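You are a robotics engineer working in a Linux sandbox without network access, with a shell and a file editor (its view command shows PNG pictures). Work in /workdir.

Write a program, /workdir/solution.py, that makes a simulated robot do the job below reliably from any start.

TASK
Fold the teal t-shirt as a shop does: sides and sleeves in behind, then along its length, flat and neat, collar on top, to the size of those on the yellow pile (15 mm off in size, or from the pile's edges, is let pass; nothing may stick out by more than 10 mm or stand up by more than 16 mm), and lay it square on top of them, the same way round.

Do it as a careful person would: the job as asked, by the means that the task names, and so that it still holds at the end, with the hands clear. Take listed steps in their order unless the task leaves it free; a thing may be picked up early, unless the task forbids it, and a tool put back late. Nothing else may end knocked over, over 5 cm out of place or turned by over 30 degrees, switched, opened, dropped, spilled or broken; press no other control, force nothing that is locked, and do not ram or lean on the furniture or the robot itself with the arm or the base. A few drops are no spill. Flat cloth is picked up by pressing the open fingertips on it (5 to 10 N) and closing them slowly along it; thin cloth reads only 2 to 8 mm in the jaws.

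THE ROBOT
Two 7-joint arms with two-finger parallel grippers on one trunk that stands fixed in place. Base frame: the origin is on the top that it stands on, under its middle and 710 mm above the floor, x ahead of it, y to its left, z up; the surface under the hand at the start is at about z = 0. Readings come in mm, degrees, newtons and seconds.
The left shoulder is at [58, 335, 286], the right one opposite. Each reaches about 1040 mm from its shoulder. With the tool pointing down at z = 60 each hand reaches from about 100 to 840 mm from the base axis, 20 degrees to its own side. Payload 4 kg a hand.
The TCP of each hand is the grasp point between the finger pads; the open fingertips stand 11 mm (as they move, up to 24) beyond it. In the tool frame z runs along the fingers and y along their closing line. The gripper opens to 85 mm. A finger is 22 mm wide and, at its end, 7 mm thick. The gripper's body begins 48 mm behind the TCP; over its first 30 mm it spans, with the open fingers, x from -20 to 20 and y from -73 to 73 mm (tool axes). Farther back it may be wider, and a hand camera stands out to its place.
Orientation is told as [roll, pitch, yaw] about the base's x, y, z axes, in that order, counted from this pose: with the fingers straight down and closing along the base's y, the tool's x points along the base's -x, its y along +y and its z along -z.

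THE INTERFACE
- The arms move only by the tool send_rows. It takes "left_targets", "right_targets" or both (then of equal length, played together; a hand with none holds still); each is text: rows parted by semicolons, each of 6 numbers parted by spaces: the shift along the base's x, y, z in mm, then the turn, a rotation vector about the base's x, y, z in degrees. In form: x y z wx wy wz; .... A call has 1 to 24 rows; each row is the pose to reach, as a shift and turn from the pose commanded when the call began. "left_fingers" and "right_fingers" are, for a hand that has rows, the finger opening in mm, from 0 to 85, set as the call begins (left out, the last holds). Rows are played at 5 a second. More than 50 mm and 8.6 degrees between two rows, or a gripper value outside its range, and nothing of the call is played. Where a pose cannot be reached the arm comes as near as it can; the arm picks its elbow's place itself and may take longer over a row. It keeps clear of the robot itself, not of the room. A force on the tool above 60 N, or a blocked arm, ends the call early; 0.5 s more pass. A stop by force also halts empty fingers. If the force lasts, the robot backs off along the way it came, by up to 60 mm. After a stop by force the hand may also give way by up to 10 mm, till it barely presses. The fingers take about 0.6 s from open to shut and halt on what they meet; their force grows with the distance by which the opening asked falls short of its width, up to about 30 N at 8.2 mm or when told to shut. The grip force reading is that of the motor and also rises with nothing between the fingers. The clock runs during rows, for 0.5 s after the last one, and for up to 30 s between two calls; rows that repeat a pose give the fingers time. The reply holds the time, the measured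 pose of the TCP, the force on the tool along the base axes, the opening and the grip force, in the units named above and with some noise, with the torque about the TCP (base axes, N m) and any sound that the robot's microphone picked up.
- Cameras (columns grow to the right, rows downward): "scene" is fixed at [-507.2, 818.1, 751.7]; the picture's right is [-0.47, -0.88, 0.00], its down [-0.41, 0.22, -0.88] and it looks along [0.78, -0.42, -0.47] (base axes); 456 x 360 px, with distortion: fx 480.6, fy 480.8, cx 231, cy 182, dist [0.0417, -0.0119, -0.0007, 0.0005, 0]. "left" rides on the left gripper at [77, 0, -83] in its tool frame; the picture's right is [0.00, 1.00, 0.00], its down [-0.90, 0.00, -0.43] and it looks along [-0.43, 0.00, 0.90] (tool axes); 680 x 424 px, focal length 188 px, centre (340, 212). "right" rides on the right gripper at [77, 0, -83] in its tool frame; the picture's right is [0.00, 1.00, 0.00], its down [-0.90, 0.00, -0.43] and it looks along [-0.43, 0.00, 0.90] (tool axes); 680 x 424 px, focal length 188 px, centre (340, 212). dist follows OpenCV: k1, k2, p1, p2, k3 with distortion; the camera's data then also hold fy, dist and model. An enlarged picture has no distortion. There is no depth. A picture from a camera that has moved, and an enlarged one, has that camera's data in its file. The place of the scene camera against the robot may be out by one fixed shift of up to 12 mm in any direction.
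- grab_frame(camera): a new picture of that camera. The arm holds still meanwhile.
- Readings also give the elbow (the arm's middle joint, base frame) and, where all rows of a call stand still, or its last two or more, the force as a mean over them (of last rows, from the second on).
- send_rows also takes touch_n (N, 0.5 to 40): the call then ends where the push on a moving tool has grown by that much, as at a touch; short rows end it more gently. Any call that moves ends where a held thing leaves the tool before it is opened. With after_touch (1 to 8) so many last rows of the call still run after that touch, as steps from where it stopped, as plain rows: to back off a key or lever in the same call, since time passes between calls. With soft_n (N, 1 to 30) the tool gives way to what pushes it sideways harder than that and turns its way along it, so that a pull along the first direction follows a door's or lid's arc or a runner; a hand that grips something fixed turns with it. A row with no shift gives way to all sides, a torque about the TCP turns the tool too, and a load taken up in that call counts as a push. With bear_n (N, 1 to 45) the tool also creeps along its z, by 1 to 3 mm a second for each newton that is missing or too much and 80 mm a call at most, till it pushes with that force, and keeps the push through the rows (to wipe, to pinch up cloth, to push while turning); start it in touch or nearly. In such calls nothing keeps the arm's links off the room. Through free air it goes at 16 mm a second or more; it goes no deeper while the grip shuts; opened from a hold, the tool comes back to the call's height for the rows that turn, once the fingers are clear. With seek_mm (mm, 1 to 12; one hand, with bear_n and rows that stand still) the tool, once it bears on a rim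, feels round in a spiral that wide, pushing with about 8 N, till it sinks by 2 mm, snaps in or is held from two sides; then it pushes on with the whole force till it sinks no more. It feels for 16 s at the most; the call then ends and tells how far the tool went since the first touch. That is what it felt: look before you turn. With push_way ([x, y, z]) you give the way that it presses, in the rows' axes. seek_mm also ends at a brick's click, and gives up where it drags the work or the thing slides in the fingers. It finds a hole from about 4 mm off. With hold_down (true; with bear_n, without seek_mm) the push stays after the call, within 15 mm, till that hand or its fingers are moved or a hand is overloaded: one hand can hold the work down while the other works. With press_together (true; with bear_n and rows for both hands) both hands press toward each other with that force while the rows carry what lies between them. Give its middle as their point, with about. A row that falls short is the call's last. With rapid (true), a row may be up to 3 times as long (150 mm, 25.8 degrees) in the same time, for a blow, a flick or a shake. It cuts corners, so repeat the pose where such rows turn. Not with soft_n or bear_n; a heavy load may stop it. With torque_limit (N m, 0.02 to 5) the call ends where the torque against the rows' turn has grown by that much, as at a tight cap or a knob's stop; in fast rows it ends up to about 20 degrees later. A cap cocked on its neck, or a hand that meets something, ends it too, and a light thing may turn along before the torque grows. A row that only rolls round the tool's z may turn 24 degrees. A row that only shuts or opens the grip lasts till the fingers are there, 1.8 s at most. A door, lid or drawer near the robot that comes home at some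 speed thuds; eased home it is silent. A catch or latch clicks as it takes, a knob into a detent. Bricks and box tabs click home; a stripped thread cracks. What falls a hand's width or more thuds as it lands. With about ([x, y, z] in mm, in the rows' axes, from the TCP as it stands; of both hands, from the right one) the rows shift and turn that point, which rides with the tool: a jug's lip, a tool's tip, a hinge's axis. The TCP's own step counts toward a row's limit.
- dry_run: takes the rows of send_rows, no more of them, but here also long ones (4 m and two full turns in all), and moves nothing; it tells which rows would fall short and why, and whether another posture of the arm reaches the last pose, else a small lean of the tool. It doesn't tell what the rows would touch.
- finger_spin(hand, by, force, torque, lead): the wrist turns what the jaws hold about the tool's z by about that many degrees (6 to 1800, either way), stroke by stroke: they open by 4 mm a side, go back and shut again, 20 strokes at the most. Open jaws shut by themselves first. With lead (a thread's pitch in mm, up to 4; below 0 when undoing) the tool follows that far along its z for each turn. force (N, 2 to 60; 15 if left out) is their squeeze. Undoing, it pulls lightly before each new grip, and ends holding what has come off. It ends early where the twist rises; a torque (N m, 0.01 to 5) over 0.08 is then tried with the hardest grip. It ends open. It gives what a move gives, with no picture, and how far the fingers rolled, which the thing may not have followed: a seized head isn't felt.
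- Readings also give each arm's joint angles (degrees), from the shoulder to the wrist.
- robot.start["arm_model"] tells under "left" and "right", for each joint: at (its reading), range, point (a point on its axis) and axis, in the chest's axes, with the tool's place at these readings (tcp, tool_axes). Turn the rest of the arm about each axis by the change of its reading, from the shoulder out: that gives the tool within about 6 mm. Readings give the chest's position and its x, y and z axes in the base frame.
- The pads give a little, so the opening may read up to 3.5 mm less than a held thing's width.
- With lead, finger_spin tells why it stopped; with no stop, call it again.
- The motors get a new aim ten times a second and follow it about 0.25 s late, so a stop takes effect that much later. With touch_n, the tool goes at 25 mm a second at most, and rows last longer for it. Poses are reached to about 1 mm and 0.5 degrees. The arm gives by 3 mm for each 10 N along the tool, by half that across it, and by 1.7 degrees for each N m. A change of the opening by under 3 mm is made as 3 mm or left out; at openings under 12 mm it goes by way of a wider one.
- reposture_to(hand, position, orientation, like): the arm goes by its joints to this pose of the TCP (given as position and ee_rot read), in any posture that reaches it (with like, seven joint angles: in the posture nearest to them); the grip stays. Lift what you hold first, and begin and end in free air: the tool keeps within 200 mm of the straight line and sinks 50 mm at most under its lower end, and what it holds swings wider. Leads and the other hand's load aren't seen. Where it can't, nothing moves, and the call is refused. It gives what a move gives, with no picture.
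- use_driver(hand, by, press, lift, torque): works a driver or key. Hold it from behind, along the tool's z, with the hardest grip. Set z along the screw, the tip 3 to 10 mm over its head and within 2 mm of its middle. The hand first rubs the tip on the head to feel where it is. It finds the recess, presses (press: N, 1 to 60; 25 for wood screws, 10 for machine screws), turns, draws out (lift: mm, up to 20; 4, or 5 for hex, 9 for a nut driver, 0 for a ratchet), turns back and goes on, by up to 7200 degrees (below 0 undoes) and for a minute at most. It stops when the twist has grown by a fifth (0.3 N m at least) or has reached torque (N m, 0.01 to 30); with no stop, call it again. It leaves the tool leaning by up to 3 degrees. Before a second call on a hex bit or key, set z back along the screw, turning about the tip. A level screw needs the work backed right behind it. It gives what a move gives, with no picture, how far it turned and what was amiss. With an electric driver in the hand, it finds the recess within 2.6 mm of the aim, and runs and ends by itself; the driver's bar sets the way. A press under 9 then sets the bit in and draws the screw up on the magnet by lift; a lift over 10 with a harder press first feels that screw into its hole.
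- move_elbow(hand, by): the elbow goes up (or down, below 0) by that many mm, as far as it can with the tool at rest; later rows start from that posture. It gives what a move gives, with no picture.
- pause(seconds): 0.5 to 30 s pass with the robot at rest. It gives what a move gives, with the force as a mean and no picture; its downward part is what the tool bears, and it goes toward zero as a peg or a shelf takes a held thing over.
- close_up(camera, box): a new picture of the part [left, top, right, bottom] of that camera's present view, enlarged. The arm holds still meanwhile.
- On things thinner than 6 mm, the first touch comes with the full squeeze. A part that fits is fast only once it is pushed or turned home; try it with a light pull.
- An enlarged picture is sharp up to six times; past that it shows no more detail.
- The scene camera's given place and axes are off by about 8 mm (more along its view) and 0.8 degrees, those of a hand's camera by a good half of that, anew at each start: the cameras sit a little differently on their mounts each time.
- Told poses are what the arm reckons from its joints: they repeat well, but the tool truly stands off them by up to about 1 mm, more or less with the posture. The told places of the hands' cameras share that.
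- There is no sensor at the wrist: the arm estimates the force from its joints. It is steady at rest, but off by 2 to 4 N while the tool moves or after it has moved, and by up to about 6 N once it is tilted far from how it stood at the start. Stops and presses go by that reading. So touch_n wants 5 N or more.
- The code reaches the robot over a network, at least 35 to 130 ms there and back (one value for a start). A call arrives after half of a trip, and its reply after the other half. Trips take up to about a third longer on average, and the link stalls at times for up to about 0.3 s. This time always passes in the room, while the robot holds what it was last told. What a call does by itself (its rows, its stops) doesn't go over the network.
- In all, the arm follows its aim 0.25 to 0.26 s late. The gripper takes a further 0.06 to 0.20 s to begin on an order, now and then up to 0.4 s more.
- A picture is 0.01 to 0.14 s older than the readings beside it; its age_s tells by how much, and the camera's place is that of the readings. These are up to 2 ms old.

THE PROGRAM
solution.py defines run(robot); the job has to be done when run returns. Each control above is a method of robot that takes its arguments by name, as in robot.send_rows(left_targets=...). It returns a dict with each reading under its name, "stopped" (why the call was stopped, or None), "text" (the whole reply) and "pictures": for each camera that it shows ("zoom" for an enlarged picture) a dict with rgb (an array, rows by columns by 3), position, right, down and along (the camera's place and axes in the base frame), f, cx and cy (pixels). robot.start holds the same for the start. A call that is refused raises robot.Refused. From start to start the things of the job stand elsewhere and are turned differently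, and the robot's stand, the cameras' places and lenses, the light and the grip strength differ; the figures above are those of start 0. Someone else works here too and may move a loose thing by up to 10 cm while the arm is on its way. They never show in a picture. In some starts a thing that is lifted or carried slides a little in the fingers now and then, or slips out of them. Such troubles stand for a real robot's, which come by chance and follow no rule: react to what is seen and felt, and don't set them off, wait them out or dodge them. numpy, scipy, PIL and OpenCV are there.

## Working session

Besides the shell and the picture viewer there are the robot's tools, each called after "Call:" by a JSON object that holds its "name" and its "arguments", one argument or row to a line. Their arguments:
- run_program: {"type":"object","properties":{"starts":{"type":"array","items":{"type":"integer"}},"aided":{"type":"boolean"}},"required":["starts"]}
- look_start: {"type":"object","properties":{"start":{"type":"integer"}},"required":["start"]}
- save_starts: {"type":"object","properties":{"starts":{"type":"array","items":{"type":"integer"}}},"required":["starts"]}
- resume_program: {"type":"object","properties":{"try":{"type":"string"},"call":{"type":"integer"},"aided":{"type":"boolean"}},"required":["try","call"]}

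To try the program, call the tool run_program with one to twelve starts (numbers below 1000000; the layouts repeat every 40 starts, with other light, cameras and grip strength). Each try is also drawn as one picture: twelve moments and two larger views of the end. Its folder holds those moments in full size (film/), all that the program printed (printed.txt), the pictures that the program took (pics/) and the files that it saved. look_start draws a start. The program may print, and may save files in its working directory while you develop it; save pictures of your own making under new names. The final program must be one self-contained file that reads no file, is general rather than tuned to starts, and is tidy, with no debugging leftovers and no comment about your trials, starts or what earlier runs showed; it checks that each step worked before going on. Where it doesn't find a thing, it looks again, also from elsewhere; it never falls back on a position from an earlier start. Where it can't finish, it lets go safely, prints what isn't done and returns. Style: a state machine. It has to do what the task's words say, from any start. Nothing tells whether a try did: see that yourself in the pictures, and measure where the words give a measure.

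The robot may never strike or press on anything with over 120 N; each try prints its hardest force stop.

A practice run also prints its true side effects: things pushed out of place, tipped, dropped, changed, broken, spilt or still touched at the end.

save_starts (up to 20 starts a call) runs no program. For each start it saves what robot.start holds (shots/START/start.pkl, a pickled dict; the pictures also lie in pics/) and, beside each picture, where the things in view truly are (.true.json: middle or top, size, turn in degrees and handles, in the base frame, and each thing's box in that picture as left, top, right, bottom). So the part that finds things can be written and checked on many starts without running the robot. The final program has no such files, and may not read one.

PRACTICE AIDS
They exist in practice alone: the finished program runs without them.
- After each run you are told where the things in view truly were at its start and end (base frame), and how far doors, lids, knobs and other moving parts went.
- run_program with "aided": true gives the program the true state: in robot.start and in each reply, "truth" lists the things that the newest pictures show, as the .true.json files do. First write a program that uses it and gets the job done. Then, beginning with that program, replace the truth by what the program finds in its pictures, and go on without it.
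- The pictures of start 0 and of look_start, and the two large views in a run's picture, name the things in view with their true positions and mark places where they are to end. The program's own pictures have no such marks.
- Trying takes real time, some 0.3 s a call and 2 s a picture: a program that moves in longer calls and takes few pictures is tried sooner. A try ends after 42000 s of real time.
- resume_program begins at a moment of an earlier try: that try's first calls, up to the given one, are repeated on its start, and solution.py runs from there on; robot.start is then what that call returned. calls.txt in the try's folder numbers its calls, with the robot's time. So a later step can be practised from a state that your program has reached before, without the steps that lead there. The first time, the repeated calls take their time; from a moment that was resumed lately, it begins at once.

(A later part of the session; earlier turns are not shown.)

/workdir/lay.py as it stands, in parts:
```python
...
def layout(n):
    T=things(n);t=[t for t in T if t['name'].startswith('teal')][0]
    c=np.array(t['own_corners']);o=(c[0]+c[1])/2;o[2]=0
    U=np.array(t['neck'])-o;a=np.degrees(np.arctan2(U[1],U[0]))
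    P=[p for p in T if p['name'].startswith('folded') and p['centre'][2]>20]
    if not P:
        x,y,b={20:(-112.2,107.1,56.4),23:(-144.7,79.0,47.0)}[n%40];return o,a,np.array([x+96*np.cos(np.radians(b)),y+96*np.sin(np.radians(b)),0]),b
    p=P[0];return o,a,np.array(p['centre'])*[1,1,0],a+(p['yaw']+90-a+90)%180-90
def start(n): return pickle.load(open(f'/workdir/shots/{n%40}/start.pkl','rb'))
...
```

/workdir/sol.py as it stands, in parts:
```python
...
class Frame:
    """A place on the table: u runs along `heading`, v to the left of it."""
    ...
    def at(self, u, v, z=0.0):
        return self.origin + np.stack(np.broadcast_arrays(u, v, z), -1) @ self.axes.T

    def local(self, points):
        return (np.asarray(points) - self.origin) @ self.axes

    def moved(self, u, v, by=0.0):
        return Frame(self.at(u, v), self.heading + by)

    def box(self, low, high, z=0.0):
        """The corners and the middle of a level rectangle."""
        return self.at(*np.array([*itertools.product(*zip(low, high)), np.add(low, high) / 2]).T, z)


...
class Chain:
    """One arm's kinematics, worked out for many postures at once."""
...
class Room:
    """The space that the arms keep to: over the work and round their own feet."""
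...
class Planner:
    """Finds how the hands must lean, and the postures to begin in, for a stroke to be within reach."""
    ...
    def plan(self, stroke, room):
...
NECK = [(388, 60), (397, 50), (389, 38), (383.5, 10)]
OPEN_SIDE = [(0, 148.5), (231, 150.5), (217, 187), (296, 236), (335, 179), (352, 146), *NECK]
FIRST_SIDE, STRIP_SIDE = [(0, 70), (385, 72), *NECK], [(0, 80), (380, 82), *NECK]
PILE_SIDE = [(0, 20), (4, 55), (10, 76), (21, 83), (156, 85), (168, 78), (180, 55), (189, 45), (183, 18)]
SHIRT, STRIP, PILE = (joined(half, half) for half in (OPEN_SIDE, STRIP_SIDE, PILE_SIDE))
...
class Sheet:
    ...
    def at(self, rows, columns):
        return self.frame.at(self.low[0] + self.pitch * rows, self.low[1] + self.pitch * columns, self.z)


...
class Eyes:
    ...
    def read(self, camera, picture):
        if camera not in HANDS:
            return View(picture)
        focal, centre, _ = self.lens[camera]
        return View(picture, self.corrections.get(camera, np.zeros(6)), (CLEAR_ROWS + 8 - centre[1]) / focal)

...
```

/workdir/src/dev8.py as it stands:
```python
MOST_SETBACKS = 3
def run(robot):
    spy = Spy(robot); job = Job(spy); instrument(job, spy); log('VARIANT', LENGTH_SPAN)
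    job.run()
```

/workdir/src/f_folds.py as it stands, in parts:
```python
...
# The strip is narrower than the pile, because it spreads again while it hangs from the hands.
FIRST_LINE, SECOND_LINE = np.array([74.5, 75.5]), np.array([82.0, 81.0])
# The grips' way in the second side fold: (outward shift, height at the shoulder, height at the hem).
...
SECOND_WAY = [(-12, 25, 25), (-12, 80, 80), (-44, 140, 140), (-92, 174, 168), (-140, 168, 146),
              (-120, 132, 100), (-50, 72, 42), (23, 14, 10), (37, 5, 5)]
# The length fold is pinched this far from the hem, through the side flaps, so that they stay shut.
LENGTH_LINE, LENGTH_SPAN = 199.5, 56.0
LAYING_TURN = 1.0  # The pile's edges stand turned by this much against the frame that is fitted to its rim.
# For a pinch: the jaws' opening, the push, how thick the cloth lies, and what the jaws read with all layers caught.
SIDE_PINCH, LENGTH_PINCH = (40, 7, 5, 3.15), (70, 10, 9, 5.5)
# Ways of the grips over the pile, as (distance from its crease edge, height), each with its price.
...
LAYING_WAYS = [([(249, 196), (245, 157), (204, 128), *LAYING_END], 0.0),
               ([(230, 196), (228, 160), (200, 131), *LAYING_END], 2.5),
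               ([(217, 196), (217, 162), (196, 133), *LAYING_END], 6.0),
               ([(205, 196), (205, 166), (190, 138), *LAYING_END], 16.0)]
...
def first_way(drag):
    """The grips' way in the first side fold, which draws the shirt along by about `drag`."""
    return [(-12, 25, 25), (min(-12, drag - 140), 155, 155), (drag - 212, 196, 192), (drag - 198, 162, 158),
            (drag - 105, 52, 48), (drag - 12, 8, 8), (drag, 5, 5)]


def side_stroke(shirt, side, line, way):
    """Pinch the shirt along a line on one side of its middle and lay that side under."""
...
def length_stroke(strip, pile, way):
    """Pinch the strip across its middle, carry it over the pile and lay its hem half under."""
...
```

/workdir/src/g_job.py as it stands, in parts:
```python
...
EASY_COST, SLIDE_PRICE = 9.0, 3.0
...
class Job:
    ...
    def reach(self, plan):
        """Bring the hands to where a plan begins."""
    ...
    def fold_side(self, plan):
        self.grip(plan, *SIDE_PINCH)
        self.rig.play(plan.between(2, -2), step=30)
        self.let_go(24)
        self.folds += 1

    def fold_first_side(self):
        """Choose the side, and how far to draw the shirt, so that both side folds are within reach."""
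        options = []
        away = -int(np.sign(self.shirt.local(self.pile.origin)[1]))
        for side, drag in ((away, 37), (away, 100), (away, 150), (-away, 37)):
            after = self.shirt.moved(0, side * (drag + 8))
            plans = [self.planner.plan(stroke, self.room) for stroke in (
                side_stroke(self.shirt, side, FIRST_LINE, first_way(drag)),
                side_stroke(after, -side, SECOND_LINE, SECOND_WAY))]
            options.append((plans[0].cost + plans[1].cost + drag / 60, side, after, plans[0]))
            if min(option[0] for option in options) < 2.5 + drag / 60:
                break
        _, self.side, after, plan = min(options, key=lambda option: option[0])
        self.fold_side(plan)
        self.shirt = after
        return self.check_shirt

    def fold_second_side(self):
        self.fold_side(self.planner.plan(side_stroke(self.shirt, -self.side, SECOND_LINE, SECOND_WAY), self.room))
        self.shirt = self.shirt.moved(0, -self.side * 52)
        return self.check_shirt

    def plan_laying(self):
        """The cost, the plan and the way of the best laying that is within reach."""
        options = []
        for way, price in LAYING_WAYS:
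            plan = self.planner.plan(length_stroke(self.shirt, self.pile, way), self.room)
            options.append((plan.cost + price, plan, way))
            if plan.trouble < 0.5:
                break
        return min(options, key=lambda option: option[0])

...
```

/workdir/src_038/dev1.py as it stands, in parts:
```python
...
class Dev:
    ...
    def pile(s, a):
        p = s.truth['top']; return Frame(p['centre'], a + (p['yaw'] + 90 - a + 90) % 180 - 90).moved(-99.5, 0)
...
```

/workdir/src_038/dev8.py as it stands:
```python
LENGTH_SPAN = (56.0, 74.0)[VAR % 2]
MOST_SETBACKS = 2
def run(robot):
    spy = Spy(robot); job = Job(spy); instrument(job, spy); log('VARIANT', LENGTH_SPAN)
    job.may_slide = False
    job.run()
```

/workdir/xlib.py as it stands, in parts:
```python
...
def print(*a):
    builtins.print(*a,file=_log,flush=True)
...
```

```bash
cd /workdir; python fin2.py '034*' '035*'
```

```text
     crease collar right left dwid | w0 wmid flare | hemL hemR slvR slvL neck | top

1080    -0    -0     5     2     7   163   182    24    37   -55    26   -43     2    71 7.7/6.8
1086    -0     4     8    -2     6   151   175    35    29   -15    23   -59    -1    69 9.2/7.2
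1091    -0     6     4    -5    -1   150   166    29    34   -17    42   -42    -5    66 7.0/6.7
1092     2    -2    -1     1     0   153   173    27    44   -15    45   -53    -2    71 6.8/7.1
1095     1     2     5    -7    -2   160   167    18    32   -11    40   -62    -9    68 7.2/7.6
1099    -0    -2    -3     3     0   153   166    27    57     1    37   -39     0    71 6.8/7.3
1100     1    -8     4   -18   -14   147   160    19    29   -61    44   -64    -2    78 7.6/7.3
1103     1    -2    -5    -5   -10   153   164    17    22   -29    52   -53    -2    68 8.4/7.2
1104    -1     4     0    -5    -5   151   167    24    31   -13    40   -52     5    66 6.9/7.6
1111     6     8     6   -10    -4   158   170    18    28   -21    31   -52   -15    73 6.8/6.5
1113    -0     3     8    10    18   151   180    47    65    -7    35   -61    -8    68 7.2/6.7
1117     3    -2     4    -4     0   155   171    25    42   -19    36   -56     1    67 7.6/7.2
1123    -2     0     3    -1     2   156   171    26    33   -16    32   -53    10    70 7.2/8.5
1126    -2     8     3     3     6   155   172    31    45   -15    28   -44    11    66 7.1/6.8
1127    -0    -2    -1    -1    -2   154   169    24    42   -19     1   -39    -1    72 6.8/6.5
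1132    -0     5    -3     7     4   151   172    33    53   -16    36   -48     9    69 8.4/7.2
1135    -3     3     0    -4    -4   155   170    21    32    -8    39   -50     5    70 7.5/7.1
1139    -2     3    -2    -3    -5   153   164    22    34   -20    38   -60     3    66 7.6/7.6
1140    -0    -1     5    -5     0   154   171    26    35   -31    -9   -57     0    70 8.0/8.0
1143    -3     2     8    -2     6   151   173    35    46   -21    21   -70     4    68 8.3/7.9
1149     1     0     3   -11    -8   153   165    19    24   -22    33   -63     6    65 7.2/6.8
1151    -0     8    10   -11    -1   155   169    24    34   -36    25   -65   -12    70 7.2/7.2
1153    -0     4     1    -5    -4   156   168    20    33   -28    16   -55     1    67 8.5/8.5
1180    -2     2    -1     1    -0   161   174    19    42   -47    32   -39     8    68 6.4/7.7
mean  -0.4   1.8   2.5  -3.0  -0.5 154.1 170.0  25.4  37.6 -22.5  30.9 -53.3   0.4  69.0
sd     1.9   3.6   3.9   5.9   6.3   3.6   4.9   6.9  10.0  14.5  13.3   8.8   6.7   2.8
```

View /workdir/tmp/m.png

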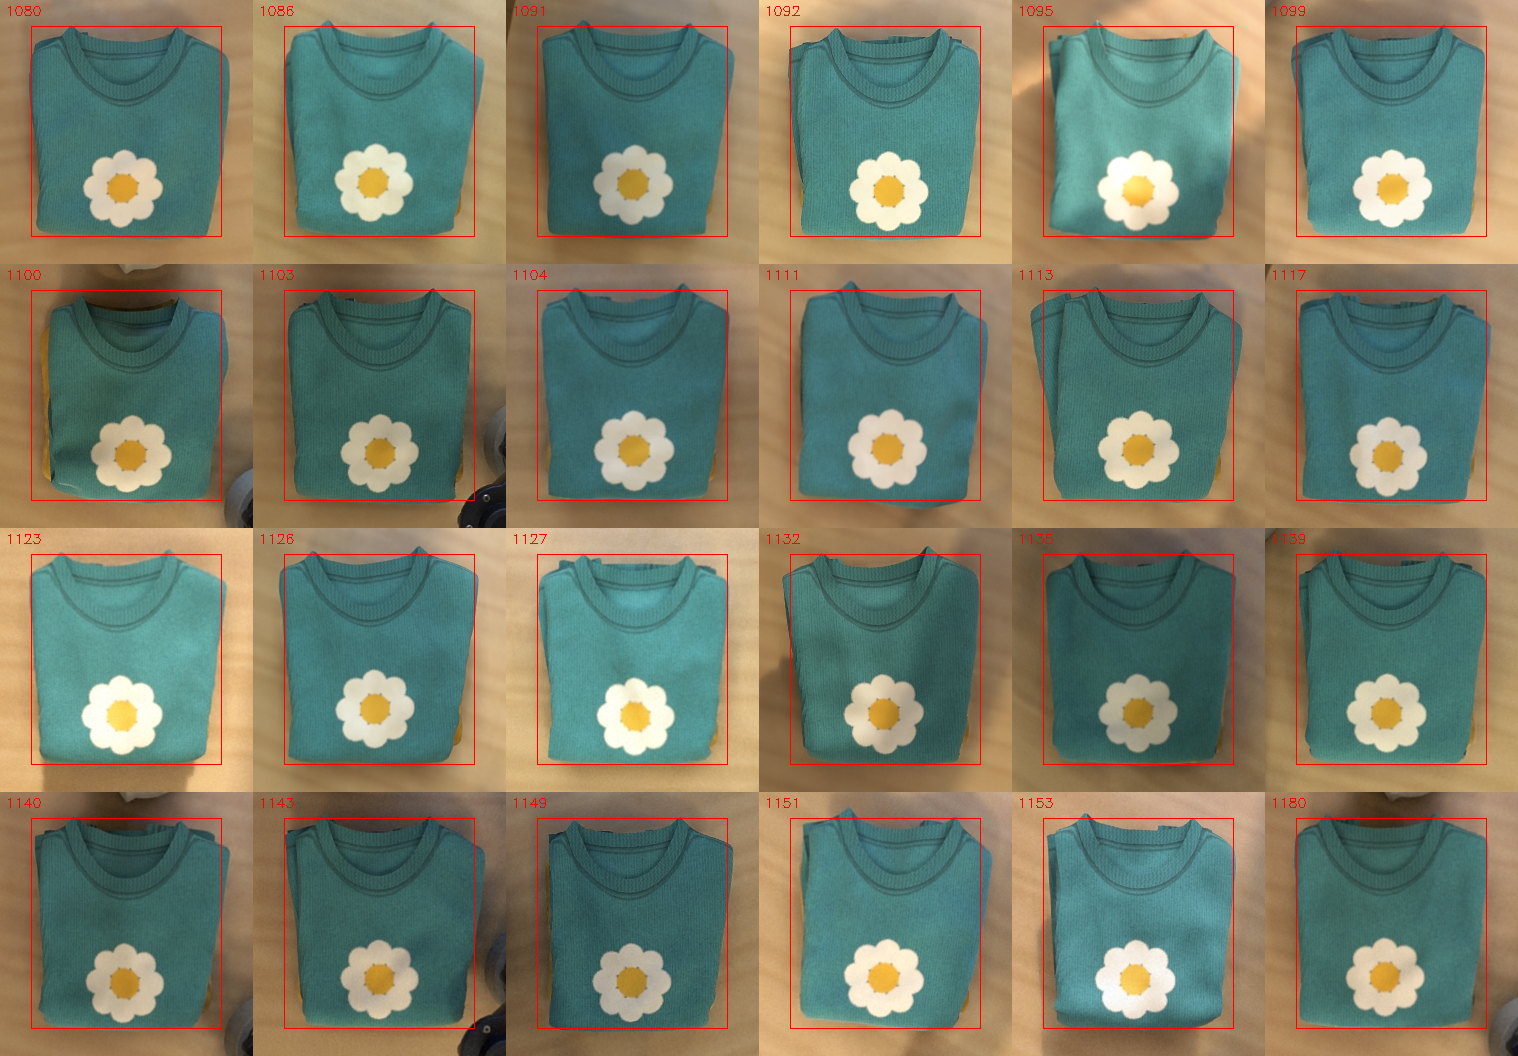

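```bash
cd /workdir; python - <<'E'
p='src/f_folds.py';s=open(p).read()
s=s.replace("np.array([74.5, 75.5]), np.array([82.0, 81.0])","np.array([69.5, 73.5]), np.array([77.5, 79.5])")
s=s.replace("(40, 7, 5, 3.15)","(30, 7, 5, 2.95)")
open(p,'w').write(s)
p='src/e_see.py';s=open(p).read()
s=s.replace("[(0, 70), (385, 72), *NECK], [(0, 80), (380, 82), *NECK]","[(0, 65), (385, 69), *NECK], [(0, 75), (380, 80), *NECK]")
open(p,'w').write(s)
E
./build.sh g_job.py; cp solution.py sol.py; ./build.sh g_job.py devbase.py dev8.py; timeout 500 ./mall.sh 2 21; python msum.py 2 21
```

```text
2 | 0.6 0.5 | 0.6 | 4.1 .. 4.1  ["Not done: the folded shirt is 19 mm off the pile's outline."] cpu 42 t 146 17 
21 | 0.7 3.0 0.5 0.9 | 0.7 | 11.3 13.8 9.0 6.8 .. 0.0  ["Not done: the folded shirt is 18 mm off the pile's outline."] cpu 122 t 167 21 
```

```bash
cd /workdir; grep -v '^     \|^rows\|^post\|^   T' runs/044_start2181/log.txt | cut -c1-200; grep plan tmp/o21.txt; grep -H 'plan fold_onto' runs/044*/log.txt | cut -c1-170
```

```text
VARIANT 56.0
STATE find_shirt
  best_match share 0.92 overlap 0.96
  shirt ([71.5, -60.0], 0.0) pile None
STATE measure_shirt
  trace seen 1.00
  trace seen 1.00
  shirt ([77.4, -53.7], -1.2) pile None
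STATE find_pile
  best_match share 0.98 overlap 0.71
  trace seen 1.00
  fit_pile 1.00
  shirt ([77.4, -53.7], -1.2) pile ([186.4, 330.7], 11.3)
STATE fold_first_side
plan fold_first_side trouble 0.0 cost 0.6 {'left': (-1, 1), 'right': (1, 1)} [1, 13, 3, 1, 5, 1, -2, 0, 0, -1, 0, 1, 0, 1]
plan fold_first_side trouble 0.0 cost 3.7 {'left': (1, 0), 'right': (-1, 1)} [2, -37, 1, 0, -1, 6, 5, -5, -1, -3, -1, 0, -3, 2]
plan fold_first_side trouble 0.0 cost 0.7 {'left': (-1, 1), 'right': (1, 1)} [0, 4, 1, 0, 0, -17, 0, 0, 0, 0, 0, 1, 0, 1]
plan fold_first_side trouble 0.0 cost 0.8 {'left': (1, 0), 'right': (-1, 0)} [3, -15, -4, 0, 6, 3, -2, -1, 0, 0, 0, 0, 3, 2]
  new_place ('teal', None)
shut t=86.7 real 883 
  shirt ([75.2, -161.7], -1.2) pile ([186.4, 330.7], 11.3)
STATE check_shirt
  trace seen 1.00
  best_match share 0.68 overlap 0.79
  best_match share 0.94 overlap 0.97
  best_match share 0.96 overlap 0.69
  shirt ([74.6, -167.4], -2.1) pile ([186.4, 330.7], 11.3)
STATE fold_second_side
plan fold_second_side trouble 0.0 cost 0.9 {'left': (1, 0), 'right': (-1, 0)} [3, -13, -4, 1, 12, -1, -1, -2, 0, -1, 0, -1, 0, 1]
  new_place ('teal', None)
shut t=130.6 real 2012 
  shirt ([76.5, -115.5], -2.1) pile ([186.4, 330.7], 11.3)
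STATE check_shirt
  trace seen 1.00
  best_match share 0.46 overlap 0.69
  best_match share 0.66 overlap 0.73
  best_match share 0.95 overlap 0.98
  edge_line (-1, [-78.7, -82.9])
  edge_line (1, [79.1, 82.2])
  shirt ([71.2, -116.1], -2.3) pile ([186.4, 330.7], 11.3)
STATE measure_pile
  trace seen 1.00
  fit_pile 1.00
  shirt ([71.2, -116.1], -2.3) pile ([185.6, 331.9], 10.9)
STATE fold_onto_pile
plan fold_onto_pile trouble 0.8 cost 7.9 {'left': (-1, 0), 'right': (1, 1)} [10, -38, 10, -1, 8, -10, 9, 4, 9, 2, 19, 0, -15, -5]
plan fold_onto_pile trouble 9.3 cost 15.8 {'left': (-1, 0), 'right': (1, 1)} [25, -30, 4, -7, 4, -8, 67, 12, 5, -5, 11, -4, 21, -14]
plan fold_onto_pile trouble 11.2 cost 16.3 {'left': (-1, 0), 'right': (1, 1)} [-12, -28, 2, 12, -1, -11, 58, 14, 4, -7, 4, -3, 16, 15]
plan fold_onto_pile trouble 5.8 cost 13.5 {'left': (-1, 0), 'right': (1, 1)} [-38, -35, 7, -3, 2, -9, 69, 7, 7, -4, 7, -1, 17, 10]
  route n 3 trouble 1.5
  new_place ('teal', None)
shut t=211.8 real 2880 
  new_place ('yellow', None)
  shirt ([71.2, -116.1], -2.3) pile ([185.6, 331.9], 10.9)
STATE pat_flat
plan pat_flat trouble 0.0 cost 1.0 {'left': (0, 1)} [-3, 20, 0, 1, 0, -1, -1, 0, 0, 0, 0, 0, -2, 3]
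  route n 2 trouble 1.3
  shirt ([71.2, -116.1], -2.3) pile ([185.6, 331.9], 10.9)
STATE check_packet
  trace seen 1.00 packet [8, -5, 14, 18]
  shirt ([71.2, -116.1], -2.3) pile ([185.6, 331.9], 10.9)
STATE return_pile
  shirt ([71.2, -116.1], -2.3) pile ([185.6, 331.9], 10.9)
plan fold_first_side trouble 0.0 cost 0.7 {'left': (-1, 0), 'right': (1, 1)} [5, 14, 4, 1, 5, 0, -1, 0, 0, -2, 0, 0, 0, 0]
plan fold_first_side trouble 0.0 cost 3.0 {'left': (1, 0), 'right': (-1, 0)} [-3, -33, -4, -1, 0, 8, 1, 0, 0, 0, 0, -1, 1, -1]
plan fold_first_side trouble 0.0 cost 0.5 {'left': (-1, 0), 'right': (1, 1)} [0, 3, 1, 1, 0, -15, 0, 0, 0, 1, 0, 0, 2, 0]
plan fold_first_side trouble 0.0 cost 0.9 {'left': (1, 1), 'right': (-1, 1)} [-2, -14, -4, 3, 8, -5, -1, 1, 1, -2, -1, 0, 0, 0]
plan fold_second_side trouble 0.0 cost 0.7 {'left': (1, 0), 'right': (-1, 1)} [0, -15, -4, 1, 3, -1, 1, 0, 0, -2, 0, 0, 0, 1]
plan fold_onto_pile trouble 4.0 cost 11.3 {'left': (-1, 0), 'right': (1, 1)} [-30, -32, 4, -8, 11, -10, 64, 10, 4, -6, 12, 7, 8, 32]
plan fold_onto_pile trouble 7.9 cost 13.8 {'left': (-1, 0), 'right': (1, 1)} [-20, -28, -1, -34, 10, -16, 11, 11, 10, -3, 8, -8, -11, -11]
plan fold_onto_pile trouble 0.7 cost 9.0 {'left': (-1, 0), 'right': (1, 1)} [-44, -35, 8, 6, 3, -14, 61, 7, 7, -8, 13, -3, 18, 13]
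plan fold_onto_pile trouble 0.5 cost 6.8 {'left': (-1, 0), 'right': (1, 1)} [19, -35, 7, -10, 13, -14, 40, 8, 7, 5, 10, 0, 14, -2]
plan fold_onto_pile trouble 0.0 cost 7.4 {'left': (0, 1)} [-6, 54, 0, -1, 0, -1, -2, 0, 0, 0, 0, 0, -1, -2]
plan fold_onto_pile trouble 7.7 cost 18.3 {'left': (-1, 0), 'right': (1, 1)} [-14, -28, 2, -7, 36, 6, 55, 14, 4, 0, 34, 4, -13, 2]
plan fold_onto_pile trouble 3.9 cost 7.0 {'left': (0, 1)} [-10, 34, 1, 8, 2, 1, -1, 2, 0, -2, -3, -2, -1, 2]
plan fold_onto_pile trouble 0.0 cost 0.0 {'right': (0, 0)} [0, 0, 0, 0, 0, 0, 0, 0, 0, 0, 0, 0, 0, 0]
plan fold_onto_pile trouble 16.4 cost 20.1 {'left': (-1, 0), 'right': (1, 1)} [-12, -13, 6, 0, -2, -8, 15, 29, 4, 0, 10, 6, -2, 10]
plan fold_onto_pile trouble 16.4 cost 18.3 {'left': (0, 1)} [0, 27, 0, -1, 1, 1, -2, 1, 1, 0, 0, 0, -6, 0]
plan fold_onto_pile trouble 0.0 cost 5.3 {'right': (0, 0)} [0, -1, 0, 1, 1, 1, 2, 46, 0, 0, 0, 0, -5, 2]
plan fold_onto_pile trouble 0.0 cost 4.5 {'left': (-1, 0), 'right': (1, 1)} [20, -34, -1, 3, 3, -20, -2, 8, 2, -6, 5, 6, 1, 13]
plan fold_onto_pile trouble 0.0 cost 0.0 {'left': (0, 0)} [0, 0, 0, 0, 0, 0, 0, 0, 0, 0, 0, 0, 0, 0]
plan fold_onto_pile trouble 0.0 cost 5.3 {'right': (0, 1)} [0, 0, 0, 0, 1, 0, -2, 46, 0, -2, 0, 0, -1, 2]
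plan fold_onto_pile trouble 0.0 cost 4.6 {'left': (-1, 0), 'right': (1, 1)} [16, -35, 0, 3, -3, -23, -6, 8, 1, 4, 0, 0, 4, 10]
plan fold_onto_pile trouble 0.0 cost 0.0 {'left': (0, 0)} [0, 0, 0, 0, 0, 0, 0, 0, 0, 0, 0, 0, 0, 0]
plan pat_flat trouble 0.0 cost 1.0 {'left': (0, 1)} [-5, 19, 0, 0, -1, 0, -1, 1, 0, 1, 1, -1, -2, -1]
runs/044_start2160/log.txt:plan fold_onto_pile trouble 0.0 cost 6.7 {'left': (-1, 0), 'right': (1, 0)} [-11, -14, 1, 1, 1, 4, 2, 43, 7, -3, 7, -19, 5, -1]
runs/044_start2161/log.txt:plan fold_onto_pile trouble 0.0 cost 3.2 {'left': (-1, 0), 'right': (1, 1)} [-5, -18, -1, 2, 0, 1, 36, 24, 0, 6, -3, -6, 11, -5]
runs/044_start2162/log.txt:plan fold_onto_pile trouble 0.0 cost 4.3 {'left': (-1, 0), 'right': (1, 1)} [-8, -11, 1, 2, 0, -5, 7, 31, 5, -5, 12, -20, 6, 8]
runs/044_start2163/log.txt:plan fold_onto_pile trouble 0.0 cost 8.9 {'left': (-1, 0), 'right': (1, 0)} [-8, -8, 0, 3, -2, 0, 14, 50, 11, -1, 21, -3, -4, 5]
runs/044_start2168/log.txt:plan fold_onto_pile trouble 0.0 cost 3.1 {'left': (-1, 0), 'right': (1, 1)} [-6, -21, -1, 3, 3, -19, 9, 21, 1, -1, 2, -2, 5, -5]
runs/044_start2172/log.txt:plan fold_onto_pile trouble 0.0 cost 3.5 {'left': (1, 1), 'right': (-1, 0)} [-19, 31, 1, 2, 10, 2, -8, -11, 1, 1, -4, -10, 4, 0]
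runs/044_start2173/log.txt:plan fold_onto_pile trouble 0.0 cost 6.0 {'left': (-1, 0), 'right': (1, 0)} [-12, -22, 2, -1, -3, 6, 1, 36, 2, 5, -1, -25, 4, -2]
runs/044_start2181/log.txt:plan fold_onto_pile trouble 0.8 cost 7.9 {'left': (-1, 0), 'right': (1, 1)} [10, -38, 10, -1, 8, -10, 9, 4, 9, 2, 19, 0, -15, -5]
runs/044_start2181/log.txt:plan fold_onto_pile trouble 9.3 cost 15.8 {'left': (-1, 0), 'right': (1, 1)} [25, -30, 4, -7, 4, -8, 67, 12, 5, -5, 11, -4, 21, -14]
runs/044_start2181/log.txt:plan fold_onto_pile trouble 11.2 cost 16.3 {'left': (-1, 0), 'right': (1, 1)} [-12, -28, 2, 12, -1, -11, 58, 14, 4, -7, 4, -3, 16, 15]
runs/044_start2181/log.txt:plan fold_onto_pile trouble 5.8 cost 13.5 {'left': (-1, 0), 'right': (1, 1)} [-38, -35, 7, -3, 2, -9, 69, 7, 7, -4, 7, -1, 17, 10]
runs/044_start2182/log.txt:plan fold_onto_pile trouble 0.2 cost 7.0 {'left': (-1, 0), 'right': (1, 1)} [-2, -13, -2, -11, 5, -1, 32, 28, 2, 4, -18, -37, -1, -3]
runs/044_start2187/log.txt:plan fold_onto_pile trouble 0.0 cost 3.5 {'left': (-1, 0), 'right': (1, 1)} [3, -9, 1, -1, 0, 2, 7, 33, 5, 2, 9, -4, -2, 3]
runs/044_start2198/log.txt:plan fold_onto_pile trouble 0.0 cost 7.7 {'left': (-1, 0), 'right': (1, 0)} [-18, -31, 1, 5, -1, -3, -3, 27, 2, -2, -3, -39, -4, -1]
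runs/044_start2199/log.txt:plan fold_onto_pile trouble 0.0 cost 9.8 {'left': (-1, 0), 'right': (1, 0)} [-10, -6, 2, 2, -2, 2, -6, 51, 13, -5, 10, -22, 2, 9]
runs/044_start2199/log.txt:plan fold_onto_pile trouble 0.0 cost 0.2 {'left': (0, 1)} [4, 8, 0, -1, 0, 0, -1, 1, 0, 0, 0, 0, 0, -2]
runs/044_start2199/log.txt:plan fold_onto_pile trouble 0.0 cost 11.2 {'left': (-1, 0), 'right': (1, 0)} [-5, -3, 2, 4, 5, 2, 8, 54, 15, 3, 23, -1, 8, 11]
runs/044_start2199/log.txt:plan fold_onto_pile trouble 0.0 cost 0.2 {'left': (0, 1)} [1, 8, 0, 1, 0, 1, -1, 0, 0, 1, 0, 1, 0, 0]
runs/044_start2199/log.txt:plan fold_onto_pile trouble 0.0 cost 0.7 {'left': (0, 0)} [-1, 17, 0, 0, 1, 0, 0, 0, 0, 0, 0, 0, 0, 0]
runs/044_start2199/log.txt:plan fold_onto_pile trouble 84.8 cost 99.8 {'left': (-1, 0), 'right': (1, 0)} [11, -1, 0, 8, 0, 12, -41, 41, 25, 7, 33, -15, -2, 8]
runs/044_start2199/log.txt:plan fold_onto_pile trouble 0.0 cost 4.6 {'left': (0, 1)} [-1, 43, -1, -1, 1, 0, -1, 1, 0, 1, 0, 0, 1, -4]
runs/044_start2199/log.txt:plan fold_onto_pile trouble 0.0 cost 0.0 {'left': (0, 0)} [0, 0, 0, 0, 0, 0, 0, 0, 0, 0, 0, 0, 0, 0]
runs/044_start2199/log.txt:plan fold_onto_pile trouble 0.0 cost 14.1 {'left': (-1, 0), 'right': (1, 0)} [-7, -6, 2, -10, 10, -4, -9, 52, 10, -14, 1, -53, 6, 13]
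runs/044_start2199/log.txt:plan fold_onto_pile trouble 0.0 cost 3.4 {'left': (0, 1)} [-1, 37, 1, 0, -1, -1, 2, -1, -1, -1, 1, -1, 3, -1]
runs/044_start2199/log.txt:plan fold_onto_pile trouble 0.0 cost 0.2 {'left': (0, 1)} [-1, 10, 0, 0, 0, 0, 1, 0, 0, 2, 0, 0, 0, -2]
runs/044_start2199/log.txt:plan fold_onto_pile trouble 0.0 cost 4.7 {'left': (-1, 0), 'right': (1, 1)} [-7, -7, 1, 1, -1, 3, 4, 35, 8, 2, 8, -16, -2, 2]
runs/044_start2199/log.txt:plan fold_onto_pile trouble 0.0 cost 2.8 {'left': (0, 1)} [-3, 33, 0, 3, 0, 1, 1, 1, 0, 0, 0, 0, -4, 2]
runs/044_start2199/log.txt:plan fold_onto_pile trouble 0.0 cost 0.3 {'left': (0, 1)} [-3, 10, 0, -1, 0, 0, -3, -1, 0, -1, -1, 0, 0, -3]
runs/044_start2199/log.txt:plan fold_onto_pile trouble 0.0 cost 3.4 {'left': (-1, 0), 'right': (1, 1)} [-4, -13, -1, 0, -2, 2, -4, 29, 4, 1, 4, -16, -7, 3]
runs/044_start2199/log.txt:plan fold_onto_pile trouble 0.0 cost 5.0 {'left': (0, 1)} [-4, 45, 0, 0, 0, 0, -1, 0, 0, 1, 1, 0, 2, -3]
```

```bash
cd /workdir; cat > opt.py <<'E'
import sys,numpy as np,sol as S,lay
S.LENGTH_SPAN=60
for n in map(int,sys.argv[1:]):
    o,a,pc,b=lay.layout(n);st=lay.start(n);ch={h:S.Chain(st,h) for h in S.HANDS}
    shirt=S.Frame(o,a);pile=S.Frame(pc,b).moved(-96,0)
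    known=[([np.array(st[h+'_position']) for h in S.HANDS],110),([np.array(st[h+'_elbow']) for h in S.HANDS],62),(shirt.at(*S.SHIRT.T),130),(pile.box(S.PILE_LOW,S.PILE_HIGH),150)]
    room=S.Room(ch,known);out=[];P=S.Planner(ch);away=-int(np.sign(shirt.local(pile.origin)[1]))
    for side,drag in ((away,37),(away,100),(away,150),(-away,37)):
        after=shirt.moved(0,side*(drag+8))
        c=[P.plan(s,room).cost for s in (S.side_stroke(shirt,side,S.FIRST_LINE,S.first_way(drag)),S.side_stroke(after,-side,S.SECOND_LINE,S.SECOND_WAY),S.length_stroke(after.moved(0,-side*52),pile,S.LAYING_WAYS[0][0]))]
        out.append('%4.1f %4.1f %4.1f'%tuple(c))
        if c[0]+c[1]<2.5: break
    print(n,away,' | '.join(out),flush=True)
E
export OMP_NUM_THREADS=1; (timeout 570 python opt.py $(seq 0 19) > tmp/sp1.txt & timeout 570 python opt.py $(seq 20 39) > tmp/sp2.txt; wait); cat tmp/sp1.txt tmp/sp2.txt
```

```text
0 -1  0.3  0.2  6.1
1 -1  0.0  0.0  2.9
2 -1  0.6  0.5  4.0
3 -1  0.8  0.7  9.3
4 -1  0.7  0.6  6.4
5 -1  0.0  0.0  2.7
6 -1  0.9  0.7 49.8
7 -1  1.5 19.7 15.8 |  0.7  0.7 16.8
8 -1  0.0  0.0  3.0
9 -1  0.0  0.0  2.6
10 -1  0.0  0.0  2.3
11 -1  0.0  0.1  2.9
12 -1  1.6  0.2  3.0
13 -1  0.1  0.0  5.5
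14 -1  0.3  0.2  3.3
15 -1  0.2  0.0 13.4
16 -1  1.6  0.8  7.2
17 -1  1.1  0.7 17.1
18 -1  0.0  0.0  3.5
19 -1  0.0  0.0  2.7
20 -1  0.4  0.5 47.2
21 -1  0.7  3.0  3.2 |  0.5  0.8  7.9
22 -1  0.2  0.0  6.7
23 -1  0.1  0.1 17.7
24 -1  0.8  0.7 73.7
25 -1  0.0  0.0  2.6
26 -1  1.3  0.7  6.2
27 -1  0.2  0.0  3.4
28 -1  0.0  0.0  2.2
29 -1  0.0  0.0  2.1
30 -1  0.3  0.2  5.3
31 -1  2.0  0.9 12.3 |  0.7  0.4 12.2
32 -1  0.0  0.0  2.4
33 -1  0.9  0.7 38.8
34 -1  0.0  0.0  2.5
35 -1  0.5  0.3  5.3
36 -1  1.0  0.7  7.2
37 -1  1.6  0.2  5.1
38 -1  0.3  0.1  7.4
39 -1  0.6  0.5  9.7
```

```bash
cd /workdir; python - <<'E'
p='src/g_job.py';s=open(p).read()
old=s[s.index("    def fold_first_side(self):"):s.index("    def plan_laying(self):")]
new='''    def fold_first_side(self):
        """Choose the side, and how far to draw the shirt, so that all three folds are within reach."""
        options = []
        away = -int(np.sign(self.shirt.local(self.pile.origin)[1]))
        for side, drag in ((away, 37), (away, 100), (away, 150), (-away, 37)):
            after = self.shirt.moved(0, side * (drag + 8))
            first, second, laying = (self.planner.plan(stroke, self.room) for stroke in (
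                side_stroke(self.shirt, side, FIRST_LINE, first_way(drag)),
                side_stroke(after, -side, SECOND_LINE, SECOND_WAY),
                length_stroke(after.moved(0, -side * SECOND_DRAG), self.pile, LAYING_WAYS[0][0])))
            cost = first.cost + second.cost + min(laying.cost, EASY_COST + SLIDE_PRICE) + drag / 60
            options.append((cost, side, after, first))
            if first.cost + second.cost < 2.5:
                break
        _, self.side, after, plan = min(options, key=lambda option: option[0])
        self.fold_side(plan)
        self.shirt = after
        return self.check_shirt

    def fold_second_side(self):
        self.fold_side(self.planner.plan(side_stroke(self.shirt, -self.side, SECOND_LINE, SECOND_WAY), self.room))
        self.shirt = self.shirt.moved(0, -self.side * SECOND_DRAG)
        return self.check_shirt

'''
s=s.replace(old,new);open(p,'w').write(s)
p='src/f_folds.py';s=open(p).read()
s=s.replace("(23, 14, 10), (37, 5, 5)]\n","(23, 14, 10), (37, 5, 5)]\nSECOND_DRAG = 52.0  # How far that draws the shirt along.\n")
s=s.replace("199.5, 56.0","199.5, 60.0")
open(p,'w').write(s)
E
./build.sh g_job.py; cp solution.py sol.py; ./build.sh g_job.py devbase.py dev8.py; timeout 500 ./mall.sh 31 21; python msum.py 31 21
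```

```text
31 | 2.0 0.9 13.0 0.7 0.4 12.2 | 0.4 | 12.3 4.1 64.4 0.6 .. 5.1 slide ["Not done: the folded shirt is 18 mm off the pile's outline."] cpu 139 t 208 27 
21 | 0.7 3.0 2.9 0.5 0.8 6.2 | 3.1 | 5.9 .. 5.9  ["Not done: the folded shirt is 18 mm off the pile's outline."] cpu 72 t 162 20 
```

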